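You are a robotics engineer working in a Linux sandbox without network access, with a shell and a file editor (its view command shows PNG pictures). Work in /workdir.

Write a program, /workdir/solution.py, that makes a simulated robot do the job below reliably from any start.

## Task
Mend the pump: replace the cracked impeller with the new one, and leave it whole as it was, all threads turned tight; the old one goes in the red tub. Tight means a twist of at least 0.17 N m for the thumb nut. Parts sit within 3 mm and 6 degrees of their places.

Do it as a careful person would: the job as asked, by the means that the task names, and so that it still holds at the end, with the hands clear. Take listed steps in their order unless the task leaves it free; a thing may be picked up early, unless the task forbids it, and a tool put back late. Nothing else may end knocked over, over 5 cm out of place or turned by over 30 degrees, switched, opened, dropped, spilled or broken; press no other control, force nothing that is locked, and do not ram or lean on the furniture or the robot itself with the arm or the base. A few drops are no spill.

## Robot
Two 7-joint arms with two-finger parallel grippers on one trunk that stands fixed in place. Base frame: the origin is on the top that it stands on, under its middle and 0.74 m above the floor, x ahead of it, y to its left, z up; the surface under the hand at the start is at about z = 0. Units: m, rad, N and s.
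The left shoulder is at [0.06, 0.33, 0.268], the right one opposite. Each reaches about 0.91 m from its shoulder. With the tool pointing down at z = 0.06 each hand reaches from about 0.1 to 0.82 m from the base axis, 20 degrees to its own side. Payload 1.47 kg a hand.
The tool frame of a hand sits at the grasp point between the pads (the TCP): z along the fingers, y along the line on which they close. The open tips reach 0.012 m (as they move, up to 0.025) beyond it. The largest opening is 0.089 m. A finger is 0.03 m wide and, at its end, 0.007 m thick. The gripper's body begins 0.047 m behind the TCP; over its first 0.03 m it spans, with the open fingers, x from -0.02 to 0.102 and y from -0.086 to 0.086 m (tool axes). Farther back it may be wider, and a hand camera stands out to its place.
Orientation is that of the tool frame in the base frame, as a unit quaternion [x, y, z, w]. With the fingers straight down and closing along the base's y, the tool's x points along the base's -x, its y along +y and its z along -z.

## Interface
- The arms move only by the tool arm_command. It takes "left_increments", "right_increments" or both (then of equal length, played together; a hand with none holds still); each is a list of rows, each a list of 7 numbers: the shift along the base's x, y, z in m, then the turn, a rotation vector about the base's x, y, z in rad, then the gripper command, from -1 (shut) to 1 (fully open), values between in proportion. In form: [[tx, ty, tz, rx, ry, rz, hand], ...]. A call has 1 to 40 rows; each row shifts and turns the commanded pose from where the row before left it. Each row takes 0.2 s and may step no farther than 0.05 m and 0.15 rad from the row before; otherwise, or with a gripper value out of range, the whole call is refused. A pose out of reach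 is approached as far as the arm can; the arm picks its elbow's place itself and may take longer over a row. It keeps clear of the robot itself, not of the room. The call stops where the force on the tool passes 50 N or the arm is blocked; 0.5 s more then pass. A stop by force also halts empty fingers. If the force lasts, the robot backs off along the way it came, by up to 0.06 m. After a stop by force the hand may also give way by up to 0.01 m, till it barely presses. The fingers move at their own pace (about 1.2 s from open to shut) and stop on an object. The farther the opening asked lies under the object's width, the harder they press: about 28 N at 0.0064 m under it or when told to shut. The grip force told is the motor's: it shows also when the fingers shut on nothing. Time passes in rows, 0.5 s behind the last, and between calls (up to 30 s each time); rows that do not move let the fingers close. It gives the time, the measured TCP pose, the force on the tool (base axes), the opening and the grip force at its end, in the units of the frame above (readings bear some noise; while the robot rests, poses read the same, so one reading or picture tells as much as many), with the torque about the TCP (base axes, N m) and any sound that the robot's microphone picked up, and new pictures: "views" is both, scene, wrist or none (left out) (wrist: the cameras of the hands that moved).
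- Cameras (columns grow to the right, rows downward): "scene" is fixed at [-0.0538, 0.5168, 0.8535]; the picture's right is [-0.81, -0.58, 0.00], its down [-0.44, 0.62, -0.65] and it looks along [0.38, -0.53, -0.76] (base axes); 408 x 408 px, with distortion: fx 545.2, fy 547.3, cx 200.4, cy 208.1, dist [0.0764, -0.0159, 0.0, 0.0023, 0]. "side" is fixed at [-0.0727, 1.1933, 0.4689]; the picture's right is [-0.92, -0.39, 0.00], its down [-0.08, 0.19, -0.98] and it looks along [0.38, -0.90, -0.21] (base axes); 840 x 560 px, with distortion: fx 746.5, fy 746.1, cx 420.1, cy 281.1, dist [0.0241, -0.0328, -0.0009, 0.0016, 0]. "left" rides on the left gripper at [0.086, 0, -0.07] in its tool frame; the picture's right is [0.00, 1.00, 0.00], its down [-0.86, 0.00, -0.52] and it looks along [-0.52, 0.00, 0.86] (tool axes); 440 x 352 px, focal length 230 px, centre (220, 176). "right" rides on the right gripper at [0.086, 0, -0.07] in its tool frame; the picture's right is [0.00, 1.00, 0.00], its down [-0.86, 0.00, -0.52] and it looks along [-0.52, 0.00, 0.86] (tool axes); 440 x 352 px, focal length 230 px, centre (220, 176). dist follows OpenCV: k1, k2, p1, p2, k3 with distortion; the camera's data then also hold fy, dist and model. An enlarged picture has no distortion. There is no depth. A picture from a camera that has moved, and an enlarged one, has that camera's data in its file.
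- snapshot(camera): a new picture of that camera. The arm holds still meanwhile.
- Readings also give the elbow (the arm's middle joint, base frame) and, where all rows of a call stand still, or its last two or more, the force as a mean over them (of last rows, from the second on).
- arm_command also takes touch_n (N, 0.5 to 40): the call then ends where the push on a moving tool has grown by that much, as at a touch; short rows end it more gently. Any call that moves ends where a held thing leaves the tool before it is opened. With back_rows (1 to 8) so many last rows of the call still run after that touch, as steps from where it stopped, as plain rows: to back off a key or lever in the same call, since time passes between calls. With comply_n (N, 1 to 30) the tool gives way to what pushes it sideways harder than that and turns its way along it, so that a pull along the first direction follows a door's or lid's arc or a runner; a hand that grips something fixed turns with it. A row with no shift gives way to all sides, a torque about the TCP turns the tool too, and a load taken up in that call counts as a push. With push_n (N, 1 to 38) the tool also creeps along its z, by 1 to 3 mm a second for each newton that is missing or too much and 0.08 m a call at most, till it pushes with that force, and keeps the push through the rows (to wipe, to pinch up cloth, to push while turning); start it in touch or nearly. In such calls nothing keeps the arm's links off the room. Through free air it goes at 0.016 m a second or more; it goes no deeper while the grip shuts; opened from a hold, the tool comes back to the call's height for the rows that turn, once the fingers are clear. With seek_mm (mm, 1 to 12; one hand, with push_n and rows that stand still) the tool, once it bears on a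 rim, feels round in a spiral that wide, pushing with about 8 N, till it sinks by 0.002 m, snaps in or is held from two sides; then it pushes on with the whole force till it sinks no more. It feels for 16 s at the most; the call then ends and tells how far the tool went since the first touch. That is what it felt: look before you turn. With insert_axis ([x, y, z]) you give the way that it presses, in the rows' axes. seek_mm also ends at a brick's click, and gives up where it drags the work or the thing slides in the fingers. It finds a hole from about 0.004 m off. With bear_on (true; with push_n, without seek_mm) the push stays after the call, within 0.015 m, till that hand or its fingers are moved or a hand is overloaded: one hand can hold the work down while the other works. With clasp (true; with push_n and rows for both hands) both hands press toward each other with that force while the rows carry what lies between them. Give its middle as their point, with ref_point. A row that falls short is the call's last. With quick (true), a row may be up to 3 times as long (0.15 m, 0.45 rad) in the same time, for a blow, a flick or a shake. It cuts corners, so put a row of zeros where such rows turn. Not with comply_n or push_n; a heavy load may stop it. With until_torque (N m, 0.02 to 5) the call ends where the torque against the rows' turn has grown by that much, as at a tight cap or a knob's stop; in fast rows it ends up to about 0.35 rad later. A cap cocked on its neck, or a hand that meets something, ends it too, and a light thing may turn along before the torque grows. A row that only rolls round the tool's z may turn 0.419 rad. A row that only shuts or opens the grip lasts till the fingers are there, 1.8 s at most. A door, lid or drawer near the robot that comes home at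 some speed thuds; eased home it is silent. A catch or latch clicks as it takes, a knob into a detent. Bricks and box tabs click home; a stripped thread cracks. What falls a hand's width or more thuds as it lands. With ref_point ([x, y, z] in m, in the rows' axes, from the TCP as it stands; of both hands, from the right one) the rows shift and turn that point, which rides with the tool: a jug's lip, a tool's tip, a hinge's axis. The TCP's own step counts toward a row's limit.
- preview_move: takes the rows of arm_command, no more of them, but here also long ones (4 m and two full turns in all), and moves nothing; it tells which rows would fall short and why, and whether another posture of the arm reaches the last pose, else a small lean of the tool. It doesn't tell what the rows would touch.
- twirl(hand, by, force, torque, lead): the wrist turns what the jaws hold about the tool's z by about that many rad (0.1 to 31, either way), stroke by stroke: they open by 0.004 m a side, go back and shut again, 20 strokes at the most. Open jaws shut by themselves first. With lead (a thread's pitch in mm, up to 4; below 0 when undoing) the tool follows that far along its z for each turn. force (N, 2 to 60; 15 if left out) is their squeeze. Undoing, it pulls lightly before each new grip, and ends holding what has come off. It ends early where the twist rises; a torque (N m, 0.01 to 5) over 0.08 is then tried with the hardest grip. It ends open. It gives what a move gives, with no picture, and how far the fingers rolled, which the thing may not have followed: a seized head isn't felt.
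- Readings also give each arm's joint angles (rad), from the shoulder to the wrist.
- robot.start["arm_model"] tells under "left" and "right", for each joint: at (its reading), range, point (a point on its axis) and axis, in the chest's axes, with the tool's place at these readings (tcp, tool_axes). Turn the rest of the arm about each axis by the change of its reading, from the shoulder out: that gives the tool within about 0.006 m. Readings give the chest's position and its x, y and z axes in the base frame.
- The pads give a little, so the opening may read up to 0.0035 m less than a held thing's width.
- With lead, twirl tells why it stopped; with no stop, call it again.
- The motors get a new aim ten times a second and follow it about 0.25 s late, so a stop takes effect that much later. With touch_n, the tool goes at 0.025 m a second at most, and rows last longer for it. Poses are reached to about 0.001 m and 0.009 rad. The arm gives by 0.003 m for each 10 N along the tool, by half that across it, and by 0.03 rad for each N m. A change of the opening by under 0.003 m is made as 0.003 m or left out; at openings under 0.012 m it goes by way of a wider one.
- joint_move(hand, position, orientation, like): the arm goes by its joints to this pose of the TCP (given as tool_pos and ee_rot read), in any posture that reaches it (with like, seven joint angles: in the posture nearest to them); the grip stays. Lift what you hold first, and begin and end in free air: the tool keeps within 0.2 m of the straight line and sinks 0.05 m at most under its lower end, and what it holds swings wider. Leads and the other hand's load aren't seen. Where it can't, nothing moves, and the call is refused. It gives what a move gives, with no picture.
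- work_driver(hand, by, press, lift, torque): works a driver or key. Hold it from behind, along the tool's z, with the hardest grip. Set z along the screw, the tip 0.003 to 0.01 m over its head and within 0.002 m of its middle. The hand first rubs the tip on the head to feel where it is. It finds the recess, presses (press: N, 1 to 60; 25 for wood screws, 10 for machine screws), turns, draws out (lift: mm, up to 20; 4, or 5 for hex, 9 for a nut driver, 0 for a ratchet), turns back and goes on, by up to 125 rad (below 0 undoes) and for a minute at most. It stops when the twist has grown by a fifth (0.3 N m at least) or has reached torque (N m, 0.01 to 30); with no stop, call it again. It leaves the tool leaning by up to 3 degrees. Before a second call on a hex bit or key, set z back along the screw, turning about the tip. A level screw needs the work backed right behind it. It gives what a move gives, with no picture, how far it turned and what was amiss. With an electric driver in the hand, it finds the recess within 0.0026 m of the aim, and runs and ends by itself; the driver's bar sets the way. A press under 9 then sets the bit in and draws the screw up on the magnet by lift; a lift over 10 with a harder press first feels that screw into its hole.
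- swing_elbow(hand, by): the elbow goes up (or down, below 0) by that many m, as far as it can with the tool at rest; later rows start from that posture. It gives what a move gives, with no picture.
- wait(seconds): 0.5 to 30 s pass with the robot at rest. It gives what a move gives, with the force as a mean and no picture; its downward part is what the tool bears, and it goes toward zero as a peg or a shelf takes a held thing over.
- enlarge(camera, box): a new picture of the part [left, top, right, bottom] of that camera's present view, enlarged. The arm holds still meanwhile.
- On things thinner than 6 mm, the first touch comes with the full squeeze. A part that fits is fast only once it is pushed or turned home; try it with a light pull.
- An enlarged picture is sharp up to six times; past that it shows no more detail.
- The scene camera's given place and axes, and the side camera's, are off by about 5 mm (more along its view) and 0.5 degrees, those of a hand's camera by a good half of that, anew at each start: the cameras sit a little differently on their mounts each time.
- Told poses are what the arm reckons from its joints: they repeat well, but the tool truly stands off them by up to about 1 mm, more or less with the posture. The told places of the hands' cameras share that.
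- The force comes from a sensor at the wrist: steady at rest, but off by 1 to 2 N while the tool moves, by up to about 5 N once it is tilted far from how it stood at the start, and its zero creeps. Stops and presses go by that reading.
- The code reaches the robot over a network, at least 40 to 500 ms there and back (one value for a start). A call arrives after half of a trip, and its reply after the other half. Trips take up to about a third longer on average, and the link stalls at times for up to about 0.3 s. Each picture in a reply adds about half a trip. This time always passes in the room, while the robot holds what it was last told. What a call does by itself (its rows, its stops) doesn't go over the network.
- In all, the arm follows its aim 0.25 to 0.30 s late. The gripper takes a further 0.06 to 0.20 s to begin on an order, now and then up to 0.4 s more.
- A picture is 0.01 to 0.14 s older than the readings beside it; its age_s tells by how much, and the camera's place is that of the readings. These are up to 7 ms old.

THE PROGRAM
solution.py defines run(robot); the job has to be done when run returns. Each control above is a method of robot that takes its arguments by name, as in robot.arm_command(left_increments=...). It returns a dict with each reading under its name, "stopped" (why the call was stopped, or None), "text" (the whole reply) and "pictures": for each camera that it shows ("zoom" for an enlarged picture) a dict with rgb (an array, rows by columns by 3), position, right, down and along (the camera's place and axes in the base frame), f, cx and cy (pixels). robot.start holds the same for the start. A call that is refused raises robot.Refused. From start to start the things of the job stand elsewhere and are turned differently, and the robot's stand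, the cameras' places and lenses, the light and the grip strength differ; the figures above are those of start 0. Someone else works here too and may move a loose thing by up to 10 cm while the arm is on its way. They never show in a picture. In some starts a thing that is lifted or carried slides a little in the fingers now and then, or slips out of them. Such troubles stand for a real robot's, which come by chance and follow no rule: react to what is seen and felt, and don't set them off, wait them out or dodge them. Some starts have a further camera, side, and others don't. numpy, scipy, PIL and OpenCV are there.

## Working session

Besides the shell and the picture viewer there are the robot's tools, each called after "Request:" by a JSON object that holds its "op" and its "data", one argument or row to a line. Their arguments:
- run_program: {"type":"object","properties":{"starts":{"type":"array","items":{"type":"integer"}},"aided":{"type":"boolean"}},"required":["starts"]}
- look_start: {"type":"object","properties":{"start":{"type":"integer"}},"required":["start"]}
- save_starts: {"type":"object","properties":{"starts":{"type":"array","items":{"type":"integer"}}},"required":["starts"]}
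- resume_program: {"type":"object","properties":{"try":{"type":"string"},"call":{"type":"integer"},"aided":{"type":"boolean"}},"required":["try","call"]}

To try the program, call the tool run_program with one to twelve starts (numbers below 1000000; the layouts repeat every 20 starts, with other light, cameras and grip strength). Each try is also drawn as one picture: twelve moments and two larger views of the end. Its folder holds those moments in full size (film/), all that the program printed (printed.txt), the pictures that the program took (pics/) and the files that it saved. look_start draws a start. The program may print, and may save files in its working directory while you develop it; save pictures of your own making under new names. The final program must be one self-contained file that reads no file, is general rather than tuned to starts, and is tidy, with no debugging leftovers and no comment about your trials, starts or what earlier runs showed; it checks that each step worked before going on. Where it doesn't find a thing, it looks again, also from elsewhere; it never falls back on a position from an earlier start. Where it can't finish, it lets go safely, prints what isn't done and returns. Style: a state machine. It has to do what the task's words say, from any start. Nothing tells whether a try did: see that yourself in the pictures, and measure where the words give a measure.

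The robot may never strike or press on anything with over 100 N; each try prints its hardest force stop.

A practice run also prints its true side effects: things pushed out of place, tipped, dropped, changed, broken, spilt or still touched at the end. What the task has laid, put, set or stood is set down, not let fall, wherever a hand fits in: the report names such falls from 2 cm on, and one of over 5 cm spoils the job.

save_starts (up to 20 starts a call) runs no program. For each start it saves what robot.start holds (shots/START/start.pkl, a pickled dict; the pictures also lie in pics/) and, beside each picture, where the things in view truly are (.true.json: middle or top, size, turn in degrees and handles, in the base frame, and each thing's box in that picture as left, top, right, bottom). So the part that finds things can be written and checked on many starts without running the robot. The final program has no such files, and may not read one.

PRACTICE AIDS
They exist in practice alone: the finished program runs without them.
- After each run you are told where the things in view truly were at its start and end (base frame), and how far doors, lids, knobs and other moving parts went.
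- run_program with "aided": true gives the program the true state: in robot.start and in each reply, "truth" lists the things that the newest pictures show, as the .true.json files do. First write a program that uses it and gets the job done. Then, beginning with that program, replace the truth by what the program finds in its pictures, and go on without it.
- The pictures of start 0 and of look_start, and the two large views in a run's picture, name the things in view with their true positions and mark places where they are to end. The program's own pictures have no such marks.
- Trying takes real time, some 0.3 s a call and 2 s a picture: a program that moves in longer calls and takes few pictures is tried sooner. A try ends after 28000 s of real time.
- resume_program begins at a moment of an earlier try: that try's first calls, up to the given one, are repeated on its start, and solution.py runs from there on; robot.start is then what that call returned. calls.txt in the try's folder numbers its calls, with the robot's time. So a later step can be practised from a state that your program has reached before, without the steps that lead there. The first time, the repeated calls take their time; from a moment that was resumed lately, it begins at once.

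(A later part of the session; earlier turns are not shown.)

```bash
cd /workdir && sed -n 420,900p prog.py
```

```text
            view.remount(unknown[:6])
            errors.append((view.on_level(pixel, features[index, 2]) - features[index])[:2] / (0.2 * MM))
        return np.concatenate(errors)

    solution = least_squares(misfits, np.r_[mount, pump], loss='soft_l1', x_scale=MM).x
    return solution[:6], solution[6:], np.median(np.abs(misfits(solution)[6:])) * 0.2 * MM


def find_middle(views, masks, guess, size):
    """The point near the guess that lies deepest in the masks of all the views."""
    points = (guess + grid(0.06, 4 * MM, axes=3)).reshape(31, -1, 3)
    votes = -np.linalg.norm(points - guess, axis=-1)
    for view, mask in zip(views, masks):
        votes += view.sample(cv2.GaussianBlur(mask.astype(np.float32), (0, 0),
                                              0.7 * size / view.pixel_size(guess)), points)
    return points.reshape(-1, 3)[votes.argmax()]


def fit_lie(views, kind, middle):
    """The place and the rotation of a part that lies anyhow round this middle, and how well it fits."""
    def trial(axis, middle, shifts, blur):
        rotation = Rotation.align_vectors([axis], [UP])[0]
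        place = middle - rotation.apply(kind.middle)
        gain, count = 0.0, 0
        for view in views:
            points, tangents = kind.all_edges(rotation.inv().apply(view.eye - place))
            gain += len(points) * view.match(place + rotation.apply(points), rotation.apply(tangents),
                                             shifts, blur)
            count += len(points)
        sunk = -(place[2] + rotation.apply(kind.body)[:, 2].min() + shifts[:, 2])
        gain -= count * np.maximum(sunk - blur - 1 * MM, 0) / 0.02
        return gain.max() - 0.15 * count, unit(axis), middle + shifts[gain.argmax()], gain.max() / count

    def best(trials, count):
        return sorted(trials, key=lambda found: -found[0])[:count]

    heights = np.linspace(-0.999, 0.999, 240)
    axes = np.sqrt(1 - heights[:, None] ** 2) * heading(2.4 * np.arange(240)) + heights[:, None] * UP
    step = kind.size / 8
    found = [trial(axis, middle, grid(3 * step, step, axes=3) * [1, 1, 1.5], 0.8 * step) for axis in axes]
    for count, tilt in ((10, 0.12), (6, 0.08), (3, 0.04), (2, 0.02)):
        step *= 0.7
        sways = grid(tilt, tilt)
        found = [best((trial(axis + Rotation.align_vectors([axis], [UP])[0].apply(sway), middle,
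                             grid(2 * step, step, axes=3), max(0.8 * step, 0.6 * MM)) for sway in sways), 1)[0]
                 for _, axis, middle, _ in best(found, count)]
    _, axis, middle, score = best(found, 1)[0]
    rotation = Rotation.align_vectors([axis], [UP])[0]
    place = middle - rotation.apply(kind.middle)
    if kind.marks:
        points, tangents = kind.marks
        rotation = max((rotation * spin(turn) for turn in np.linspace(0, kind.period, 60)),
                       key=lambda turned: sum(view.match(place + turned.apply(points), turned.apply(tangents),
                                                         np.zeros((1, 3)), 1.5 * MM)[0] for view in views))
    return place, rotation, score


def find_leaflet_foot(view, table):
    """The two ends of the line on which the leaflet stands, as far as it is seen."""
    mask = view.mask('pale', table)
    mask[int(0.8 * len(mask)):] = 0
    for middle, area, pixels in view.blobs(mask, 0.0):
        if area > 0.008 and middle[0] > 0.3:
            points = view.on_level(pixels, 0.0)
            strips = np.round(points[:, 1] / (8 * MM))
            rim = np.array([points[strips == strip][points[strips == strip, 0].argmin()]
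                            for strip in np.unique(strips)])
            best = np.zeros(len(rim), bool)
            for angle in np.arange(-0.8, 0.8, 0.015):
                depth = rim @ heading(angle)
                on_line = np.abs(depth - depth[:, None]) < 3.5 * MM
                best = max(best, on_line[on_line.sum(axis=1).argmax()], key=np.sum)
            if best.sum() >= 12:
                return rim[best]
    return None


# ------------------------------------------------------------------ workspace

def block(centre, top, radius=0.0, size=(0.0, 0.0), turn=0.0, bottom=-1.0):
    """An upright obstacle: a rectangle of this size, with a rim of this radius round it."""
    return centre[0], centre[1], turn, size[0] / 2, size[1] / 2, radius, bottom, top


TABLE = block((0.0, 0.0), 0.0, radius=5.0)


def beyond(a, b):
    """The signed distance from a corner, given those from its two faces."""
    return np.hypot(np.maximum(a, 0), np.maximum(b, 0)) + np.minimum(np.maximum(a, b), 0)


def level_gaps(points, blocks):
    """The level distance from each point to each block."""
    x, y, turn, half_x, half_y, radius, _, _ = np.transpose(blocks)
    local = (points[..., :1] - x + 1j * (points[..., 1:2] - y)) * np.exp(-1j * turn)
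    return beyond(np.abs(local.real) - half_x, np.abs(local.imag) - half_y) - radius


def gaps(points, blocks):
    """The distance from each point to the nearest block."""
    bottom, top = np.transpose(blocks)[6:]
    z = points[..., 2:]
    return beyond(level_gaps(points, blocks), np.maximum(z - top, bottom - z)).min(axis=-1)


def attitude(yaw, lean=0.0):
    """The tool pointing down, leant about its closing line (camera up) and turned about the vertical."""
    return spin(yaw) * Rotation.from_rotvec([0.0, np.pi + lean, 0.0])


def tip_length(opening):
    """How far the finger tips reach beyond the TCP."""
    return np.interp(opening, [0.04, 0.06, 0.075, FULL_OPENING], [0.0253, 0.022, 0.0178, 0.012])


def hand_balls(opening):
    """Balls (x, y, z, radius in the tool frame) that cover the hand."""
    half, tip = opening / 2, tip_length(opening)
    finger = [(x * MM, half + 3.5 * MM, tip - 3.5 * MM, 4.5 * MM) for x in (-11.5, -4, 4, 11.5)]
    finger += [(x, half + 0.004, tip - back, 0.0075) for x in (-0.008, 0.008) for back in (0.013, 0.025)]
    finger += [(0, half + 0.004, tip - 0.04, 0.016), (0, half + 0.012, -0.035, 0.017),
               (0, half + 0.02, -0.06, 0.021), (0, 0.02, -0.11, 0.04)]
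    body = [(-0.04, 0, -0.10, 0.02), (0, 0, -0.16, 0.045), (0, 0, -0.22, 0.05), (0, 0, -0.29, 0.06),
            (0.086, 0, -0.07, 0.024), (0.055, 0, -0.10, 0.016)]
    return np.vstack([finger, np.multiply(finger, [1, -1, 1, 1]), body])


def hand_gap(blocks, tcp, yaw, opening, lean=0.0):
    """The least distance between the hand and the blocks, for each place of the TCP."""
    balls = hand_balls(opening)
    return (gaps(tcp[..., None, :] + attitude(yaw, lean).apply(balls[:, :3]), blocks) - balls[:, 3]).min(axis=-1)


def clear_height(blocks, balls, pose):
    """The least height of the TCP at which these balls of the tool pass over the blocks."""
    centres = at_height(pose, 0.0) + attitude(*pose[3:]).apply(balls[:, :3])
    tops = np.array(blocks)[:, 7]
    near = level_gaps(centres, blocks) < balls[:, 3:] + CLEARANCE * (tops < SURVEY_HEIGHT)
    under = np.where(near, tops + CLEARANCE, 0.0).max(axis=1)
    return (np.maximum(under, CARRY_HEIGHT) + balls[:, 3] - centres[:, 2]).max()


def over_blocks(blocks, balls, way, lowest):
    """The poses of a way, each at a height that clears the blocks: up early, down late."""
    steps = []
    for leg, (a, b) in enumerate(itertools.pairwise(way)):
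        count = int(np.ceil(max(apart(a, b) / 0.02, np.abs(b - a)[3:].max() / 0.2) - 1e-6))
        steps += [(leg, *pair) for pair in itertools.pairwise(np.linspace(a, b, count + 1))]
    needs = np.array([max(clear_height(blocks, balls, a), clear_height(blocks, balls, b), lowest)
                      for _, a, b in steps])
    needs += (needs.max(initial=0.0) - needs) % 0.04
    heights = np.minimum(np.maximum.accumulate(needs), np.maximum.accumulate(needs[::-1])[::-1]).round(4)
    poses = []
    for (_, z), run in itertools.groupby(zip(steps, heights), lambda step: (step[0][0], step[1])):
        run = [step for step, _ in run]
        poses += [np.r_[pose[:2], z, pose[3:]] for pose in (run[0][1], run[-1][2])]
    return poses + [way[-1]]


Grip = collections.namedtuple('Grip', 'cost tcp yaw lean width opening set_lean')


def best_set_lean(kind, axis, cloud, width):
    """For a part with this axis and these points in the tool frame: the lean at which to let go of it
    so that it comes to rest as upright as can be, and the cost of that."""
    ups = np.column_stack([np.sin(LEANS), 0 * LEANS, -np.cos(LEANS)])
    balls = hand_balls(width)
    drops = np.maximum((cloud @ ups.T).min(axis=0) - (balls[:, :3] @ ups.T - balls[:, 3:]).min(axis=0), 0)
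    rest, latitude = kind.rests.T[:, :, None]
    misses = np.abs(np.arccos(np.clip(ups @ axis, -1, 1)) - rest) / latitude
    costs = np.where(misses < 1, rest + 0.4 * misses ** 2, 6.0).min(axis=0)
    costs += 0.3 * (drops / 0.008) ** 2 + 0.05 * np.abs(LEANS)
    return LEANS[costs.argmin()], costs.min()


def plan_grips(kind, place, lie, blocks):
    """Grips on a part that lies anyhow among the blocks, the best for standing it up first."""
    axis, cloud = lie.apply(UP), place + lie.apply(kind.cloud)
    across = [(z, 2 * r) for r, low, high in kind.walls
              for z in np.linspace(low, high, 3 + int((high - low) / 0.008))[1:-1]]
    pads = np.array(list(itertools.product((-9, -6, -3, 0, 3, 6, 9), [0], (3.5, 5, 7, 11, 16)))) * MM
    grips = []
    for yaw, lean in itertools.product(bearing(0 * UP, axis) + np.arange(16) * TURN / 16, LEANS[1::2]):
        tool = attitude(yaw, lean)
        slant = abs(tool.inv().apply(axis)[1])
        for z, width in across if slant < 0.15 else [(-kind.height / 2, kind.height)] if slant > 0.97 else []:
            opening = min(width + 0.016, FULL_OPENING)
            tcps = place + z * axis - tool.apply(pads * [1, 0, -1] + tip_length(width) * UP)
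            room = np.minimum(hand_gap(blocks + [TABLE], tcps, yaw, width, lean),
                              hand_gap(blocks + [TABLE], tcps, yaw, opening, lean))
            options = []
            for pad, tcp, gap in zip(pads[room > 0.5 * MM], tcps[room > 0.5 * MM], room[room > 0.5 * MM]):
                local = tool.inv().apply(cloud - tcp)
                x, y, depth = np.abs(local[:, 0]), np.abs(local[:, 1]), local[:, 2]
                at_finger = (x < 0.016) & (y > width / 2 + 1.5 * MM) & (depth < tip_length(width) + 1 * MM)
                if not at_finger.any() and depth.min() > -0.042:
                    set_lean, cost = best_set_lean(kind, tool.inv().apply(axis), local, width)
                    cost += (0.9 * MM / pad[2] + 0.15 * (pad[0] / 0.009) ** 2 - 40 * min(gap, 0.004)
                             + 0.15 * abs(lean) + 4 * abs(z - kind.middle[2]) + 0.5 * slant)
                    options.append(Grip(cost, tcp, yaw, lean, width, opening, set_lean))
            for grip in sorted(options, key=lambda grip: grip.cost)[:1]:
                back = grip.tcp - tool.apply(HOVER * UP)
                approach = np.vstack([np.linspace(grip.tcp, back, 5), np.linspace(back, back + 0.12 * UP, 9)])
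                if hand_gap(blocks, approach, yaw, opening, lean).min() > 0.5 * MM:
                    grips.append(grip)
    return sorted(grips, key=lambda grip: grip.cost)


class Bench:
    """What stands on the table, as upright blocks, and where the table is bare."""

    CELL = 0.005

    def __init__(self, shoulders):
        self.robot_blocks = [block((0, 0), 0.1, 0.055), block((0.05, 0), 0.103, 0.036),
                             block((-0.01, 0), 1.0, 0.03)] + [block(foot, 0.5, 0.072) for foot in shoulders]
        self.pump = None
        self.tub = None
        self.leaflet_foot = np.zeros((0, 3))
        self.spoilt_spots = []
        x, y = np.meshgrid(np.arange(0.0, 0.7, self.CELL), np.arange(-0.6, 0.6, self.CELL), indexing='ij')
        self.cells = np.dstack([x, y, np.zeros_like(x)])
        self.bare = np.zeros(x.shape, bool)

    def note_table(self, view, table):
        self.bare |= view.sample(view.mask('table', table), self.cells) > 0
        foot = find_leaflet_foot(view, table)
        if foot is not None:
            self.leaflet_foot = np.vstack([self.leaflet_foot, foot])

    def wall_blocks(self):
        """Walls may stand right behind the table's far and right edges."""
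        far = self.cells[self.bare.sum(axis=1) > 20, 0, 0].max(initial=0.6)
        right = self.cells[0, self.bare.sum(axis=0) > 20, 1].min(initial=-0.5)
        return [block((far + 0.49, 0), 2.0, size=(1, 3)), block((0, right - 0.49), 2.0, size=(3, 1))]

    def leaflet_blocks(self):
        """The leaflet leans back from its foot."""
        if not len(self.leaflet_foot):
            return []
        slope, offset = np.polyfit(self.leaflet_foot[:, 1], self.leaflet_foot[:, 0], 1)
        turn, origin = -np.arctan(slope), np.array([offset, 0.0, 0.0])
        seen = (self.leaflet_foot - origin) @ heading(turn + TURN / 4)
        width = np.ptp(seen) + 2 * max(LEAFLET_WIDTH - np.ptp(seen), 0.01)
        return [block(origin + spin(turn).apply([0.45 * z + 0.01, (seen.min() + seen.max()) / 2, 0]),
                      z + 0.015, 0.016, (0, width), turn) for z in np.arange(0.0, 0.27, 0.028)]

    def tall_blocks(self):
        return self.robot_blocks + self.wall_blocks() + self.leaflet_blocks()

    def pump_blocks(self):
        """The pump without its loose parts: base, motor, casing, outlet, shaft, lugs and studs."""
        if self.pump is None:
            return []
        middle, turn = at_height(self.pump, 0.0), self.pump[2]
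        coil, outlet = middle + spin(turn).apply([(-0.042, 0, 0), (0.015, -0.052, 0)])
        blocks = [block(middle, 0.008, 0.0, BASE_SIZE, turn), block(middle, 0.046, 0.028, (0, 0.028), turn),
                  block(coil, 0.052, 0.021, (0, 0.024), turn), block(middle, 0.093, 0.037),
                  block(outlet, 0.09, 0.011, (0, 0.015), turn, bottom=0.065)]
        for stud in pump_features(*self.pump)[:3]:
            blocks += [block(stud, 0.101, 0.012, bottom=0.075), block(stud, 0.116, 0.004, bottom=0.075)]
        return blocks

    def tub_blocks(self):
        if self.tub is None:
            return []
        (middle, turn), (length, width) = self.tub, TUB_SIZE
        walls = [((side * length / 2, 0, 0), (0, width)) for side in (-1, 1)]
        walls += [((0, side * width / 2, 0), (length, 0)) for side in (-1, 1)]
        return [block(middle, TUB_FLOOR, 0.0, TUB_SIZE, turn)] + [
            block(middle + spin(turn).apply(centre), TUB_RIM, 0.006, size, turn) for centre, size in walls]

    def in_tub(self, point, margin):
        return level_gaps(point, self.tub_blocks())[0] < -margin

    def room(self, blocks):
        """For each cell, how far the table is bare and free around it."""
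        bare = cv2.morphologyEx(self.bare.astype(np.uint8), cv2.MORPH_CLOSE, np.ones((2, 2), np.uint8))
        return np.minimum(cv2.distanceTransform(np.pad(bare, 1), cv2.DIST_L2, 5)[1:-1, 1:-1] * self.CELL,
                          level_gaps(self.cells, blocks).min(axis=-1))


# ------------------------------------------------------------------------ arm

def increments(poses):
    """The shifts and turns that lead from each pose to the next."""
    return [[*(b - a)[:3], *(attitude(*b[3:]) * attitude(*a[3:]).inv()).as_rotvec()]
            for a, b in itertools.pairwise(poses)]


class Arm:
    """One arm. A pose is (x, y, z, yaw, lean) of the TCP; the aim is the commanded one."""

    def __init__(self, robot, side):
        self.robot, self.side = robot, side
        self.reply = robot.start
        self.shoulder = (np.array(robot.start['arm_model'][side]['point'][0])
                         + robot.start['chest position'])[:2]
        self.outward = np.sign(self.shoulder[1])
        self.aim = np.r_[self.tcp, 0.0, 0.0]
        self.wrist_middle = 0.0
        self.opening = FULL_OPENING
        self.hold = None
        self.mount = np.zeros(6)
        self.lens = robot.start['pictures'][side]
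        self.lens_place = self.to_tool(self.lens['position'])
        self.lens_axes = self.rotation.inv().apply([self.lens[axis] for axis in ('right', 'down', 'along')])

    def reading(self, name):
        return np.array(self.reply[f'{self.side}_{name}'])

    @property
    def tcp(self):
        return self.reading('tool_pos')

    @property
    def rotation(self):
        return Rotation.from_quat(self.reading('ee_rot'))

    @property
    def yaw(self):
        return self.pose_near(self.aim)[3]

    def pose_near(self, near):
        """The measured pose, with its yaw counted from that of a pose near it."""
        across, closing = self.rotation.apply(np.eye(3)[:2])
        yaw = near[3] + wrap(np.arctan2(-closing[0], closing[1]) - near[3])
        return np.r_[self.tcp, yaw, np.arcsin(across[2]) if near[4] else 0.0]

    def to_tool(self, point):
        return self.rotation.inv().apply(point - self.tcp)

    def from_tool(self, point):
        return self.tcp + self.rotation.apply(point)

    def note_wrist(self):
        if self.aim[4] == 0:
            self.wrist_middle = (self.yaw - self.outward * self.reading('joint angles')[6]
                                 - bearing(self.shoulder, self.tcp))

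    def yaw_range(self, point, margin=0.0):
        """The least and the greatest yaw that the wrist allows with the hand over this point."""
        middle = self.wrist_middle + bearing(self.shoulder, point)
        return middle - WRIST_LIMIT + margin, middle + WRIST_LIMIT - margin

    def has_lost_hold(self):
        return self.hold is not None and self.reading('opening') < self.hold.width - 6 * MM

    def take_posture(self, out, joints):
        """Go by the joints to a pose high over the table, this far out to the arm's own side."""
        point = np.array([0.30, self.outward * out, SURVEY_HEIGHT])
        self.reply = self.robot.joint_move(hand=self.side, position=point.tolist(),
                                           orientation=attitude(0.0).as_quat().tolist(), like=joints)
        self.aim = np.r_[point, 0.0, 0.0]
        self.note_wrist()
        if np.linalg.norm(self.tcp - point) > 0.02:
            self.aim = self.pose_near(self.aim)
            raise Trouble(f'the {self.side} arm did not reach its posture')

    def reaches(self, poses):
        """Whether the arm can go through these poses."""
        rows = [[*row, 0.0] for a, b in itertools.pairwise([self.aim, *poses])
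                for row in increments(np.linspace(a, b, 2 + int(abs(b[3] - a[3]) / 1.2)))]
        preview = self.robot.preview_move(**{f'{self.side}_increments': np.round(rows, 5).tolist()})
        return f'{self.side} hand would fall short' not in preview

    def move(self, point=None, yaw=None, lean=None, opening=None, step=0.04, roll=0.41, rest=0, **guard):
        """Set the fingers, go straight to a pose and rest some rows; True if the guard ended it."""
        start, goal = self.aim.copy(), self.aim.copy()
        for index, value in ((slice(3), point), (3, yaw), (4, lean)):
            if value is not None:
                goal[index] = value
        way = goal - start
        rolling = np.abs(way[[0, 1, 2, 4]]).max() < 5e-5 and goal[4] == 0
        count = int(np.ceil(max(np.linalg.norm(way[:3]) / step,
                                np.hypot(*way[3:]) / (roll if rolling else 0.14)) - 1e-2))
        poses = [np.r_[pose[:3].round(4), pose[3:].round(3)] for pose in np.linspace(start, goal, count + 1)]
        rows = increments(poses) + [[0.0] * 6] * rest
        if opening is not None and opening != self.opening:
            self.opening = opening
            rows.insert(0, [0.0] * 6)
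        stopped = self.play(rows, guard)
        self.aim, reached = poses[-1], self.pose_near((start + goal) / 2)
        if stopped and 'the measured one' in stopped + self.reply['text']:
            self.aim = reached
        elif stopped:
            weights = np.array([1, 1, 1, 0.01, 0.01]) * way
            self.aim = start + way * np.clip((reached - start) @ weights / max(way @ weights, 1e-12), 0, 1)
        short = np.linalg.norm(self.tcp - self.aim[:3]) > 0.012 or abs(reached[4] - self.aim[4]) > 0.1
        if short:
            self.aim = reached
        self.note_wrist()
        if self.has_lost_hold():
            raise Trouble(f'the {self.hold.part.name} has slipped out of the hand')
        if stopped and (not guard or 'left the tool' in stopped):
            raise Trouble(f'the arm was stopped: {stopped}')
        if short:
            raise Trouble('the arm fell short of its aim')
        return bool(stopped)

    def play(self, rows, guard):
        grip = min(2 * self.opening / FULL_OPENING - 1, 1.0)
        for first in range(0, len(rows), 40):
            chunk = [[round(float(value), 5) for value in (*row, grip)] for row in rows[first:first + 40]]
            self.reply = self.robot.arm_command(**{f'{self.side}_increments': chunk}, **guard)
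            if self.reply['stopped']:
                return self.reply['stopped']
        return None

    def straighten(self):
        """Take out the tilt that a stop may have left the hand with."""
        error = (attitude(*self.aim[3:]) * self.rotation.inv()).as_rotvec()
        count = int(np.ceil(np.linalg.norm(error) / 0.1))
        if np.linalg.norm(error) > 0.025:
            self.play([[0.0, 0.0, 0.0, *error / count]] * count, {})

    def backed_off(self):
        """The pose a little way back along the fingers."""
        return self.aim - np.r_[attitude(*self.aim[3:]).apply(HOVER * UP), 0.0, 0.0]

    def move_to_height(self, z, **options):
        return self.move(at_height(self.aim, z), **options)

    def feel_down(self, z, force=4, step=2 * MM):
        """Go down to this height at most; True at a touch."""
        return self.move_to_height(z, step=step, touch_n=force)

    def settle(self, point, yaw=None, tolerance=0.4 * MM):
        """Go to a pose, and correct the aim until the hand is read to be there."""
        self.move(point, yaw)
        yaw = self.aim[3]
        for _ in range(3):
            if abs(self.yaw - yaw) > 0.012:
                self.aim[3] = self.yaw
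            elif apart(self.tcp, point) < tolerance and abs(self.tcp[2] - point[2]) < 1 * MM:
                return
            self.aim[:3] += 0.7 * (self.tcp - point)
            self.move(point, yaw)

    def rest(self, seconds=0.5):
        self.reply = self.robot.wait(seconds=seconds)

    def view(self, picture):
        """A picture of this hand's camera, placed by the arm's own readings."""
        return View(picture, self.from_tool(self.lens_place), self.rotation.apply(self.lens_axes).T, self.mount)

    def snapshot(self):
        self.rest()
        return self.view(self.robot.snapshot(camera=self.side)['pictures'][self.side])

    def close_up(self, point, half):
        """An enlarged picture that reaches `half` to each side of the point."""
        self.rest()
        whole = self.view(self.lens)
        size = np.array(whole.rgb.shape[1::-1])
        span = size * np.clip(2 * half / whole.pixel_size(point) / size[1], 1 / 6, 1)
        corner = np.clip(whole.pixels(point) - span / 2, 0, size - span)
        box = [int(round(edge)) for edge in (*corner, *(corner + span))]
        return self.view(self.robot.enlarge(camera=self.side, box=box)['pictures']['zoom'])


# -------------------------------------------------------------- state machine

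class State(enum.Enum):
    SURVEY = enum.auto()
    MEASURE_PUMP = enum.auto()
    CHOOSE = enum.auto()
    UNSCREW = enum.auto()
    LIFT_OUT = enum.auto()
    SET_ASIDE = enum.auto()
    DISCARD = enum.auto()
    PICK_UP = enum.auto()
    SEARCH = enum.auto()
    RETRIEVE = enum.auto()
    FIT = enum.auto()
    RUN_DOWN = enum.auto()
    TIGHTEN = enum.auto()
    FINAL_CHECK = enum.auto()
    RECOVER = enum.auto()
    DONE = enum.auto()
```

```bash
cd /workdir && sed -n 900,1320p prog.py
```

```text
    DONE = enum.auto()


class Job:
    """Each state has a method of its name, which returns the next state."""

    def __init__(self, robot):
        self.robot = robot
        self.right, self.left = Arm(robot, 'right'), Arm(robot, 'left')
        self.arm = self.right
        self.bench = Bench([self.right.shoulder, self.left.shoulder])
        self.nuts = [Part(f'thumb nut {n}', NUT, 'brass', Where.SEATED) for n in (1, 2, 3)]
        self.cover = Part('cover', COVER, 'blue', Where.SEATED)
        self.plate = Part('inlet plate', PLATE, 'pale', Where.SEATED)
        self.old = Part('cracked impeller', IMPELLER, 'brown', Where.SEATED)
        self.new = Part('new impeller', IMPELLER, 'pale', Where.ASIDE)
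        self.parts = self.nuts + [self.cover, self.plate, self.old, self.new]
        self.part = None
        self.table = None
        self.measured = False
        self.troubles = 0

    def run(self, state=State.SURVEY):
        try:
            while state is not State.DONE:
                try:
                    state = getattr(self, state.name.lower())()
                except (Trouble, self.robot.Refused) as trouble:
                    print(f'{state.name}: {trouble}')
                    self.count_trouble()
                    state = State.RECOVER
        except Hopeless as reason:
            return self.give_up(reason)
        print('The pump is mended and the cracked impeller is in the tub.')

    def count_trouble(self):
        self.troubles += 1
        if self.troubles > TROUBLES_ALLOWED:
            raise Hopeless('too many steps went wrong')

    # ---- states

    def survey(self):
        """Stand the left arm aside and find the pump, the tub, the new impeller and free room."""
        self.call_on(self.right)
        views = []
        for x, y, yaw in SURVEY_POSES:
            views.append(self.look_from(np.array([x, y, SURVEY_HEIGHT]), yaw))
            if self.table is None:
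                self.table = views[0].table_colour()
            if len(views) <= 2:
                self.bench.note_table(views[-1], self.table)
            if self.bench.pump is None:
                self.bench.pump = find_pump(views[-1], self.table)
            if len(views) < 2 or self.bench.pump is None:
                continue
            for view in views:
                self.note_tub(view)
                self.note_standing(view, self.new)
            if self.bench.tub is not None and self.new.place is not None:
                return State.MEASURE_PUMP
        raise Hopeless('the pump, the tub or the new impeller was not found')

    def measure_pump(self):
        """Look at the nuts and the spout from all round: that places the pump and the camera."""
        arm, pump = self.arm, self.bench.pump
        middle = at_height(pump, NUT.seat)
        least, most = self.roll_range(at_height(pump, 0.185), FULL_OPENING)
        self.travel(at_height(pump, 0.24), most)
        views = []
        for yaw, z in zip(np.linspace(most, max(least, most - 0.75 * TURN), 4), (0.24, 0.185, 0.185, 0.21)):
            arm.move(yaw=yaw)
            arm.move_to_height(z)
            views.append(arm.close_up(middle, 0.065))
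        for search in (12 * MM, 3 * MM):
            sightings = []
            for view, (index, guess) in itertools.product(views, enumerate(pump_features(*pump))):
                place, score = view.fit_top(NUT if index < 3 else COVER, guess, search)
                if score > GOOD_FIT:
                    sightings.append((view, index, view.pixels(place)))
            if len(sightings) < 9:
                raise Trouble('the pump is not where it seemed to be')
            mount, pump, misfit = fit_mount(sightings, arm.mount, pump)
        if misfit > 0.6 * MM:
            raise Trouble('the views of the pump do not agree')
        arm.mount, self.bench.pump, self.measured = mount, pump, True
        for part, seat in zip(self.nuts + [self.cover], pump_features(*pump)):
            part.place, part.seat = seat, seat
        for part in (self.plate, self.old, self.new):
            part.seat = at_height(pump, part.kind.seat)
        self.plate.place, self.old.place = self.plate.seat, self.old.seat
        self.cover.turn = self.cover.seat_turn = pump[2]
        return State.CHOOSE

    def choose(self):
        """Decide from the places of the parts what comes next."""
        if not self.measured:
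            return State.SURVEY
        if self.arm.hold:
            self.part = self.arm.hold.part
            if self.arm.hold.makeshift:
                return State.SET_ASIDE
            if self.part is self.old:
                return State.DISCARD
            return State.FIT if self.part is self.next_to_fit() else State.SET_ASIDE
        for self.part in self.parts:
            if self.part.where is Where.ASTRAY:
                return State.SEARCH
        if self.old.where is not Where.IN_TUB:
            for self.part in self.nuts + [self.cover, self.plate, self.old]:
                if self.part.where is Where.SEATED:
                    return State.UNSCREW if self.part.kind is NUT else State.LIFT_OUT
            return State.PICK_UP
        for self.part in self.nuts:
            if self.part.where is Where.SEATED and not self.part.run_down:
                return State.RUN_DOWN
        self.part = self.next_to_fit()
        if self.part:
            return State.PICK_UP
        return State.FINAL_CHECK if all(nut.tight for nut in self.nuts) else State.TIGHTEN

    def unscrew(self):
        """Turn a nut off in strokes, until a light pull finds it free."""
        arm, nut = self.arm, self.part
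        self.reach_round_seated(nut)
        least, most = self.roll_range(arm.tcp, NUT.opening)
        nut.run_down = nut.tight = False
        turned = 0.0
        while turned < 12 * TURN:
            arm.move(yaw=least, opening=NUT.opening)
            arm.settle(nut.place + NUT.tcp_above * UP, tolerance=0.6 * MM)
            slack = self.weigh()
            arm.move(yaw=most, opening=0.0)
            self.check_grip(nut)
            turned += most - least
            rise = min(PITCH * turned / TURN, NUT_LOOSE_RISE)
            nut.place = nut.seat + rise * UP
            if turned > 5.5 * TURN:
                z = arm.aim[2]
                arm.move_to_height(z + 4 * MM, rest=2)
                if slack - arm.reading('mean force')[2] < 3.0:
                    self.take_hold(nut, arm.from_tool(NUT.tcp_above * UP), spin(nut.turn))
                    return self.draw_off(nut)
                arm.move_to_height(z)
        raise Trouble(f'the {nut.name} does not come off')

    def lift_out(self):
        """Take the cover, the inlet plate or an impeller off the pump."""
        part = self.part
        self.reach_round_seated(part)
        if part is self.old:
            self.new.seat, self.new.seat_turn, self.new.seat_yaw = part.seat, part.turn, part.seat_yaw
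        self.grasp(part)
        if part is self.cover and self.plate.where is Where.SEATED:
            self.free_from_plate()
        return self.draw_off(part)

    def set_aside(self):
        """Set the held part down on a free piece of the table."""
        part, hold = self.part, self.arm.hold
        for tcp, yaw in itertools.islice(self.free_spots(hold), 40):
            if self.try_travel(tcp + CARRY_HEIGHT * UP, yaw, hold.lean, then=tcp):
                break
        else:
            raise Hopeless(f'there is no room on the table for the {part.name}')
        if not self.lower(tcp[2]):
            self.bench.spoilt_spots.append(block(tcp, 0.05, part.kind.radius + 0.02))
            raise Trouble(f'something is in the way under the {part.name}')
        self.let_go(Where.ASTRAY if hold.makeshift else Where.ASIDE)
        if hold.makeshift:
            self.call_on(self.right)
        return State.CHOOSE

    def discard(self):
        """Stand the cracked impeller in the tub."""
        self.find_tub()
        tcp = at_height(self.bench.tub[0], TUB_FLOOR + self.arm.hold.cloud[:, 2].max())
        self.travel(tcp + CARRY_HEIGHT * UP, self.best_yaw(tcp, IMPELLER.opening, self.arm.yaw))
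        if not self.lower(tcp[2]):
            raise Trouble('the cracked impeller met something above the floor of the tub')
        self.let_go(Where.IN_TUB)
        self.check_tub()
        return State.CHOOSE

    def pick_up(self):
        """Take a part that stands on the table, where it was left or near by."""
        arm, part, kind = self.arm, self.part, self.part.kind
        view = next(self.views_round(part.place))
        self.note_tub(view)
        part.where = Where.ASTRAY
        if not (self.note_standing(view, part) and self.stands_free(part)):
            raise Trouble(f'the {part.name} does not stand where it was left')
        tcp = part.place + kind.tcp_above * UP
        wish = arm.yaw if kind is NUT else part.seat_yaw + part.turn - part.seat_turn
        yaw = self.best_yaw(tcp, kind.opening, wish)
        part.misses.append(attitude(yaw))
        self.reach_round(part, yaw, 12 * MM, SURE_FIT if part.lie is None else GOOD_FIT)
        self.grasp(part)
        arm.move_to_height(arm.aim[2] + HOVER, step=0.02)
        return State.CHOOSE

    def search(self):
        """Look all round for a part that has gone astray, and see how it lies."""
        part, tried = self.part, []
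        for view in self.views_round(part.place):
            self.note_tub(view)
            for guess in self.candidates(view, part)[:4]:
                if any(np.linalg.norm(guess - other) < 0.02 for other in tried):
                    continue
                tried.append(guess)
                if not self.inspect(part, guess):
                    continue
                standing = part.lie.apply(UP)[2] > 0.985 and abs(part.place[2] - part.kind.height) < 3 * MM
                if not standing or len(part.misses) > 1 or not self.stands_free(part):
                    return State.RETRIEVE
                part.where, part.place = Where.ASIDE, at_height(part.place, part.kind.height)
                return State.CHOOSE
        raise Hopeless(f'the {part.name} was not found')

    def retrieve(self):
        """Take a fallen part with either hand, in a grip that lets it be set down more upright."""
        part = self.part
        self.count_trouble()
        grip = self.come_to_grip(part) or self.come_to_grip(part, self.left)
        if grip is None:
            if part is not self.old or not self.bench.in_tub(part.place, 0.0):
                raise Trouble(f'no hand can get at the {part.name}')
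            part.where = Where.IN_TUB
            self.call_on(self.right)
            return State.CHOOSE
        arm = self.arm
        part.misses.append(attitude(grip.yaw, grip.lean))
        arm.settle(arm.aim[:3].copy(), tolerance=0.8 * MM)
        arm.move(grip.tcp, step=3 * MM, touch_n=4)
        if np.linalg.norm(arm.tcp - grip.tcp) > 4 * MM:
            raise Trouble(f'a finger met something at the {part.name}')
        arm.move(opening=0.0, rest=1)
        self.check_grip(part, grip.width)
        self.take_hold(part, part.place, part.lie, grip.set_lean)
        arm.move_to_height(arm.aim[2] + 8 * MM, step=4 * MM)
        if arm.move(arm.backed_off()[:3], step=5 * MM, touch_n=12):
            arm.hold, part.where = None, Where.ASTRAY
            raise Trouble(f'the {part.name} is caught on something')
        return State.CHOOSE

    def fit(self):
        """Put the held part on its stud, its shaft or its seat."""
        arm, hold, part, kind = self.arm, self.arm.hold, self.part, self.part.kind
        yaw = self.fitting_yaw(part)
        self.travel(at_height(part.seat, kind.entry + hold.place[2] + CLEARANCE), yaw)
        home = part.seat[2] + (NUT_LOOSE_RISE if kind is NUT else 0.0)
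        for nudge in NUDGES:
            if not self.measure_in_hand(part):
                return self.take_anew(part, 'has shifted too far in the fingers')
            if part is self.cover:
                yaw = arm.yaw + wrap(part.seat_turn - self.measure_turn(part), kind.period)
            offset = attitude(yaw).apply(hold.place)
            arm.settle(at_height(part.seat, kind.entry + 7 * MM) + nudge - offset, yaw)
            waiting = arm.aim[2]
            touched = arm.feel_down(home - offset[2] - 4 * MM, force=5)
            if self.measure_in_hand(part) and touched and arm.from_tool(hold.place)[2] < home + 2 * MM:
                break
            arm.move_to_height(waiting, step=0.01)
        else:
            return self.take_anew(part, 'does not go on')
        arm.hold = None
        arm.move(opening=kind.opening)
        part.where, part.place = Where.SEATED, at_height(part.seat, home)
        rise = self.gauge(part)
        if rise is None or abs(part.place[2] - home) > 2.5 * MM:
            part.where = Where.ASTRAY
            raise Trouble(f'the {part.name} does not sit down in its place')
        if kind is not NUT:
            part.place = part.seat
            arm.move_to_height(arm.aim[2] + HOVER)
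        return State.CHOOSE

    def run_down(self):
        """Turn a nut down until it all but touches the cover: any further, alone, it would tip the cover."""
        arm, nut = self.arm, self.part
        if np.linalg.norm(arm.tcp - nut.place) > 0.02:
            self.go_round(nut)
        least, most = self.roll_range(arm.tcp, NUT.opening)
        first = np.clip(nut.seat_yaw, least + 0.8, most)
        turned, snug = 0.0, False
        while turned < 12 * TURN:
            arm.move(yaw=first, opening=NUT.opening)
            arm.settle(nut.place + NUT.tcp_above * UP, tolerance=0.6 * MM)
            rise = self.gauge(nut)
            if rise is None:
                raise Trouble(f'the {nut.name} is not seen on its stud')
            if rise < NUT_PLAY + 0.05 * MM or (snug and rise < 1 * MM):
                nut.run_down = True
                arm.move_to_height(arm.aim[2] + HOVER, step=0.015)
                return State.CHOOSE
            if snug:
                break
            arm.move_to_height(arm.aim[2] - 1 * MM, opening=0.0)
            self.check_grip(nut)
            last = max(least, first - TURN * (rise - NUT_PLAY) / PITCH)
            snug = arm.move(yaw=last, roll=0.15 if rise < 1.5 * PITCH else 0.41, until_torque=0.1)
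            turned += first - arm.aim[3]
            nut.place = nut.place - PITCH * (first - arm.aim[3]) / TURN * UP
        print(f'The {nut.name} does not run down its thread; starting it anew.')
        self.count_trouble()
        return State.UNSCREW

    def tighten(self):
        """Go round the nuts with a rising twist, so that the cover is drawn down evenly."""
        for torque in TORQUE_ROUNDS:
            for _ in range(8):
                twists = [self.twist(nut, torque) for nut in self.nuts]
                if min(twists) >= min(torque, LEAST_TORQUE):
                    break
            else:
                raise Trouble(f'a nut bears only {min(twists):.2f} N m')
        for nut, twist in zip(self.nuts, twists):
            nut.tight = True
            print(f'The {nut.name} is tight: {twist:.2f} N m.')
        return State.CHOOSE

    def final_check(self):
        """See that the nuts sit as low as they did, look into the tub and stand clear."""
        for nut in self.nuts:
            self.go_round(nut)
            rise = self.gauge(nut)
            if rise is None or rise > 2 * MM:
                nut.run_down = nut.tight = False
                raise Trouble(f'the {nut.name} does not sit down in its place')
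        self.check_tub()
        self.stand_clear()
        return State.DONE

    def recover(self):
        """After a trouble: see what the hand holds, and get it into free air."""
        arm, hold = self.arm, self.arm.hold
        arm.rest(3)
        if arm.has_lost_hold():
            hold.part.where, hold.part.place = Where.ASTRAY, at_height(arm.tcp, hold.part.kind.height)
            arm.hold = None
        elif not hold and arm.opening == 0.0:
            arm.move(opening=min(float(arm.reading('opening')) + 0.012, FULL_OPENING))
        if arm.aim[2] < FREE_HEIGHT and arm.reaches([arm.backed_off()]):
            arm.move(arm.backed_off()[:3], step=0.01)
        arm.straighten()
        if arm is self.left and not arm.hold:
            self.call_on(self.right)
        return State.CHOOSE

    def give_up(self, reason):
        """Set down what is held, stand clear and tell what is left undone."""
        for step in (self.recover, self.set_aside, self.stand_clear):
            try:
                if self.arm.hold:
                    self.part, self.arm.hold.lean = self.arm.hold.part, 0.0
                if self.arm.hold or step != self.set_aside:
                    step()
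            except (Trouble, Hopeless, self.robot.Refused) as trouble:
                print(f'While letting go: {trouble}')
        print(f'Not finished: {reason}.')
        for part in self.parts:
            if part.where is not (Where.IN_TUB if part is self.old else Where.SEATED):
                print(f'Not done: the {part.name} is {part.where.value}.')
            elif part.kind is NUT and self.measured and not part.tight:
                print(f'Not done: the {part.name} is not known to be tight.')

    # ---- planning

    def next_to_fit(self):
        if self.old.where is not Where.IN_TUB:
            return None
        order = [self.new, self.plate, self.cover] + self.nuts
        return next((part for part in order if part.where is not Where.SEATED), None)

    def blocks(self, pump=True):
        """What is in the hand's way, with or without the pump."""
        bench, shown = self.bench, (Where.ASIDE, Where.SEATED) if pump else (Where.ASIDE,)
        blocks = bench.tall_blocks() + bench.tub_blocks() + bench.spoilt_spots
        for part in self.parts:
            if part.where in shown and part.place is not None:
                blocks += part.blocks()
        return blocks + (bench.pump_blocks() if pump else [])

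    def handy(self, points, arm, slack=0.0):
        """Whether this arm's hand moves freely over each of the points."""
        reach, other = apart(points, arm.shoulder), apart(points, arm.shoulder * [1, -1])
        margins = [reach - 0.26, 0.62 - reach, other - 0.24, points[..., 0] - 0.13,
                   gaps(points, self.bench.wall_blocks()) - 0.15]
        return np.min(margins, axis=0) > -slack

    def stands_free(self, part):
        """Whether the right hand can take an upright part on the table in the usual grip."""
        tcp, opening = part.place + part.kind.tcp_above * UP, part.kind.opening
        return (self.handy(tcp, self.right, slack=0.06)
                and hand_gap(self.blocks(), tcp, self.best_yaw(tcp, opening, 0.0), opening) > 3 * MM)

    def best_yaw(self, tcp, opening, wish, lean=0.0, pump=True):
        """A yaw for the hand at this place: with room round it, and else near the wished one."""
        blocks = self.blocks(pump)
        least, most = self.arm.yaw_range(tcp, margin=0.35)
        yaws = wish + np.arange(-48, 49) * TURN / 16
        yaws = yaws[(least < yaws) & (yaws < most)]
        room = np.array([hand_gap(blocks, tcp, yaw, opening, lean) for yaw in yaws])
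        return yaws[(np.minimum(room, 0.02) - 0.002 * np.abs(wrap(yaws - wish))).argmax()]

    def seat_yaw(self, part):
        """A yaw for working at a part's seat."""
        tcp = part.seat + part.kind.tcp_above * UP
        if part.kind is NUT:
            return self.roll_range(tcp, NUT.opening)[1] - 0.1
        return self.best_yaw(tcp, part.kind.opening, self.bench.pump[2], pump=False)

    def fitting_yaw(self, part):
        """The yaw that brings the held part to the pump turned as its seat asks."""
        tcp, kind = part.seat + part.kind.tcp_above * UP, part.kind
        if kind is NUT:
            return part.seat_yaw
        exact = self.arm.yaw + part.seat_turn - self.turn_in_hand()
        if kind is PLATE:
            return self.best_yaw(tcp, kind.opening, exact, pump=False)
        blocks = self.blocks(pump=False)
```

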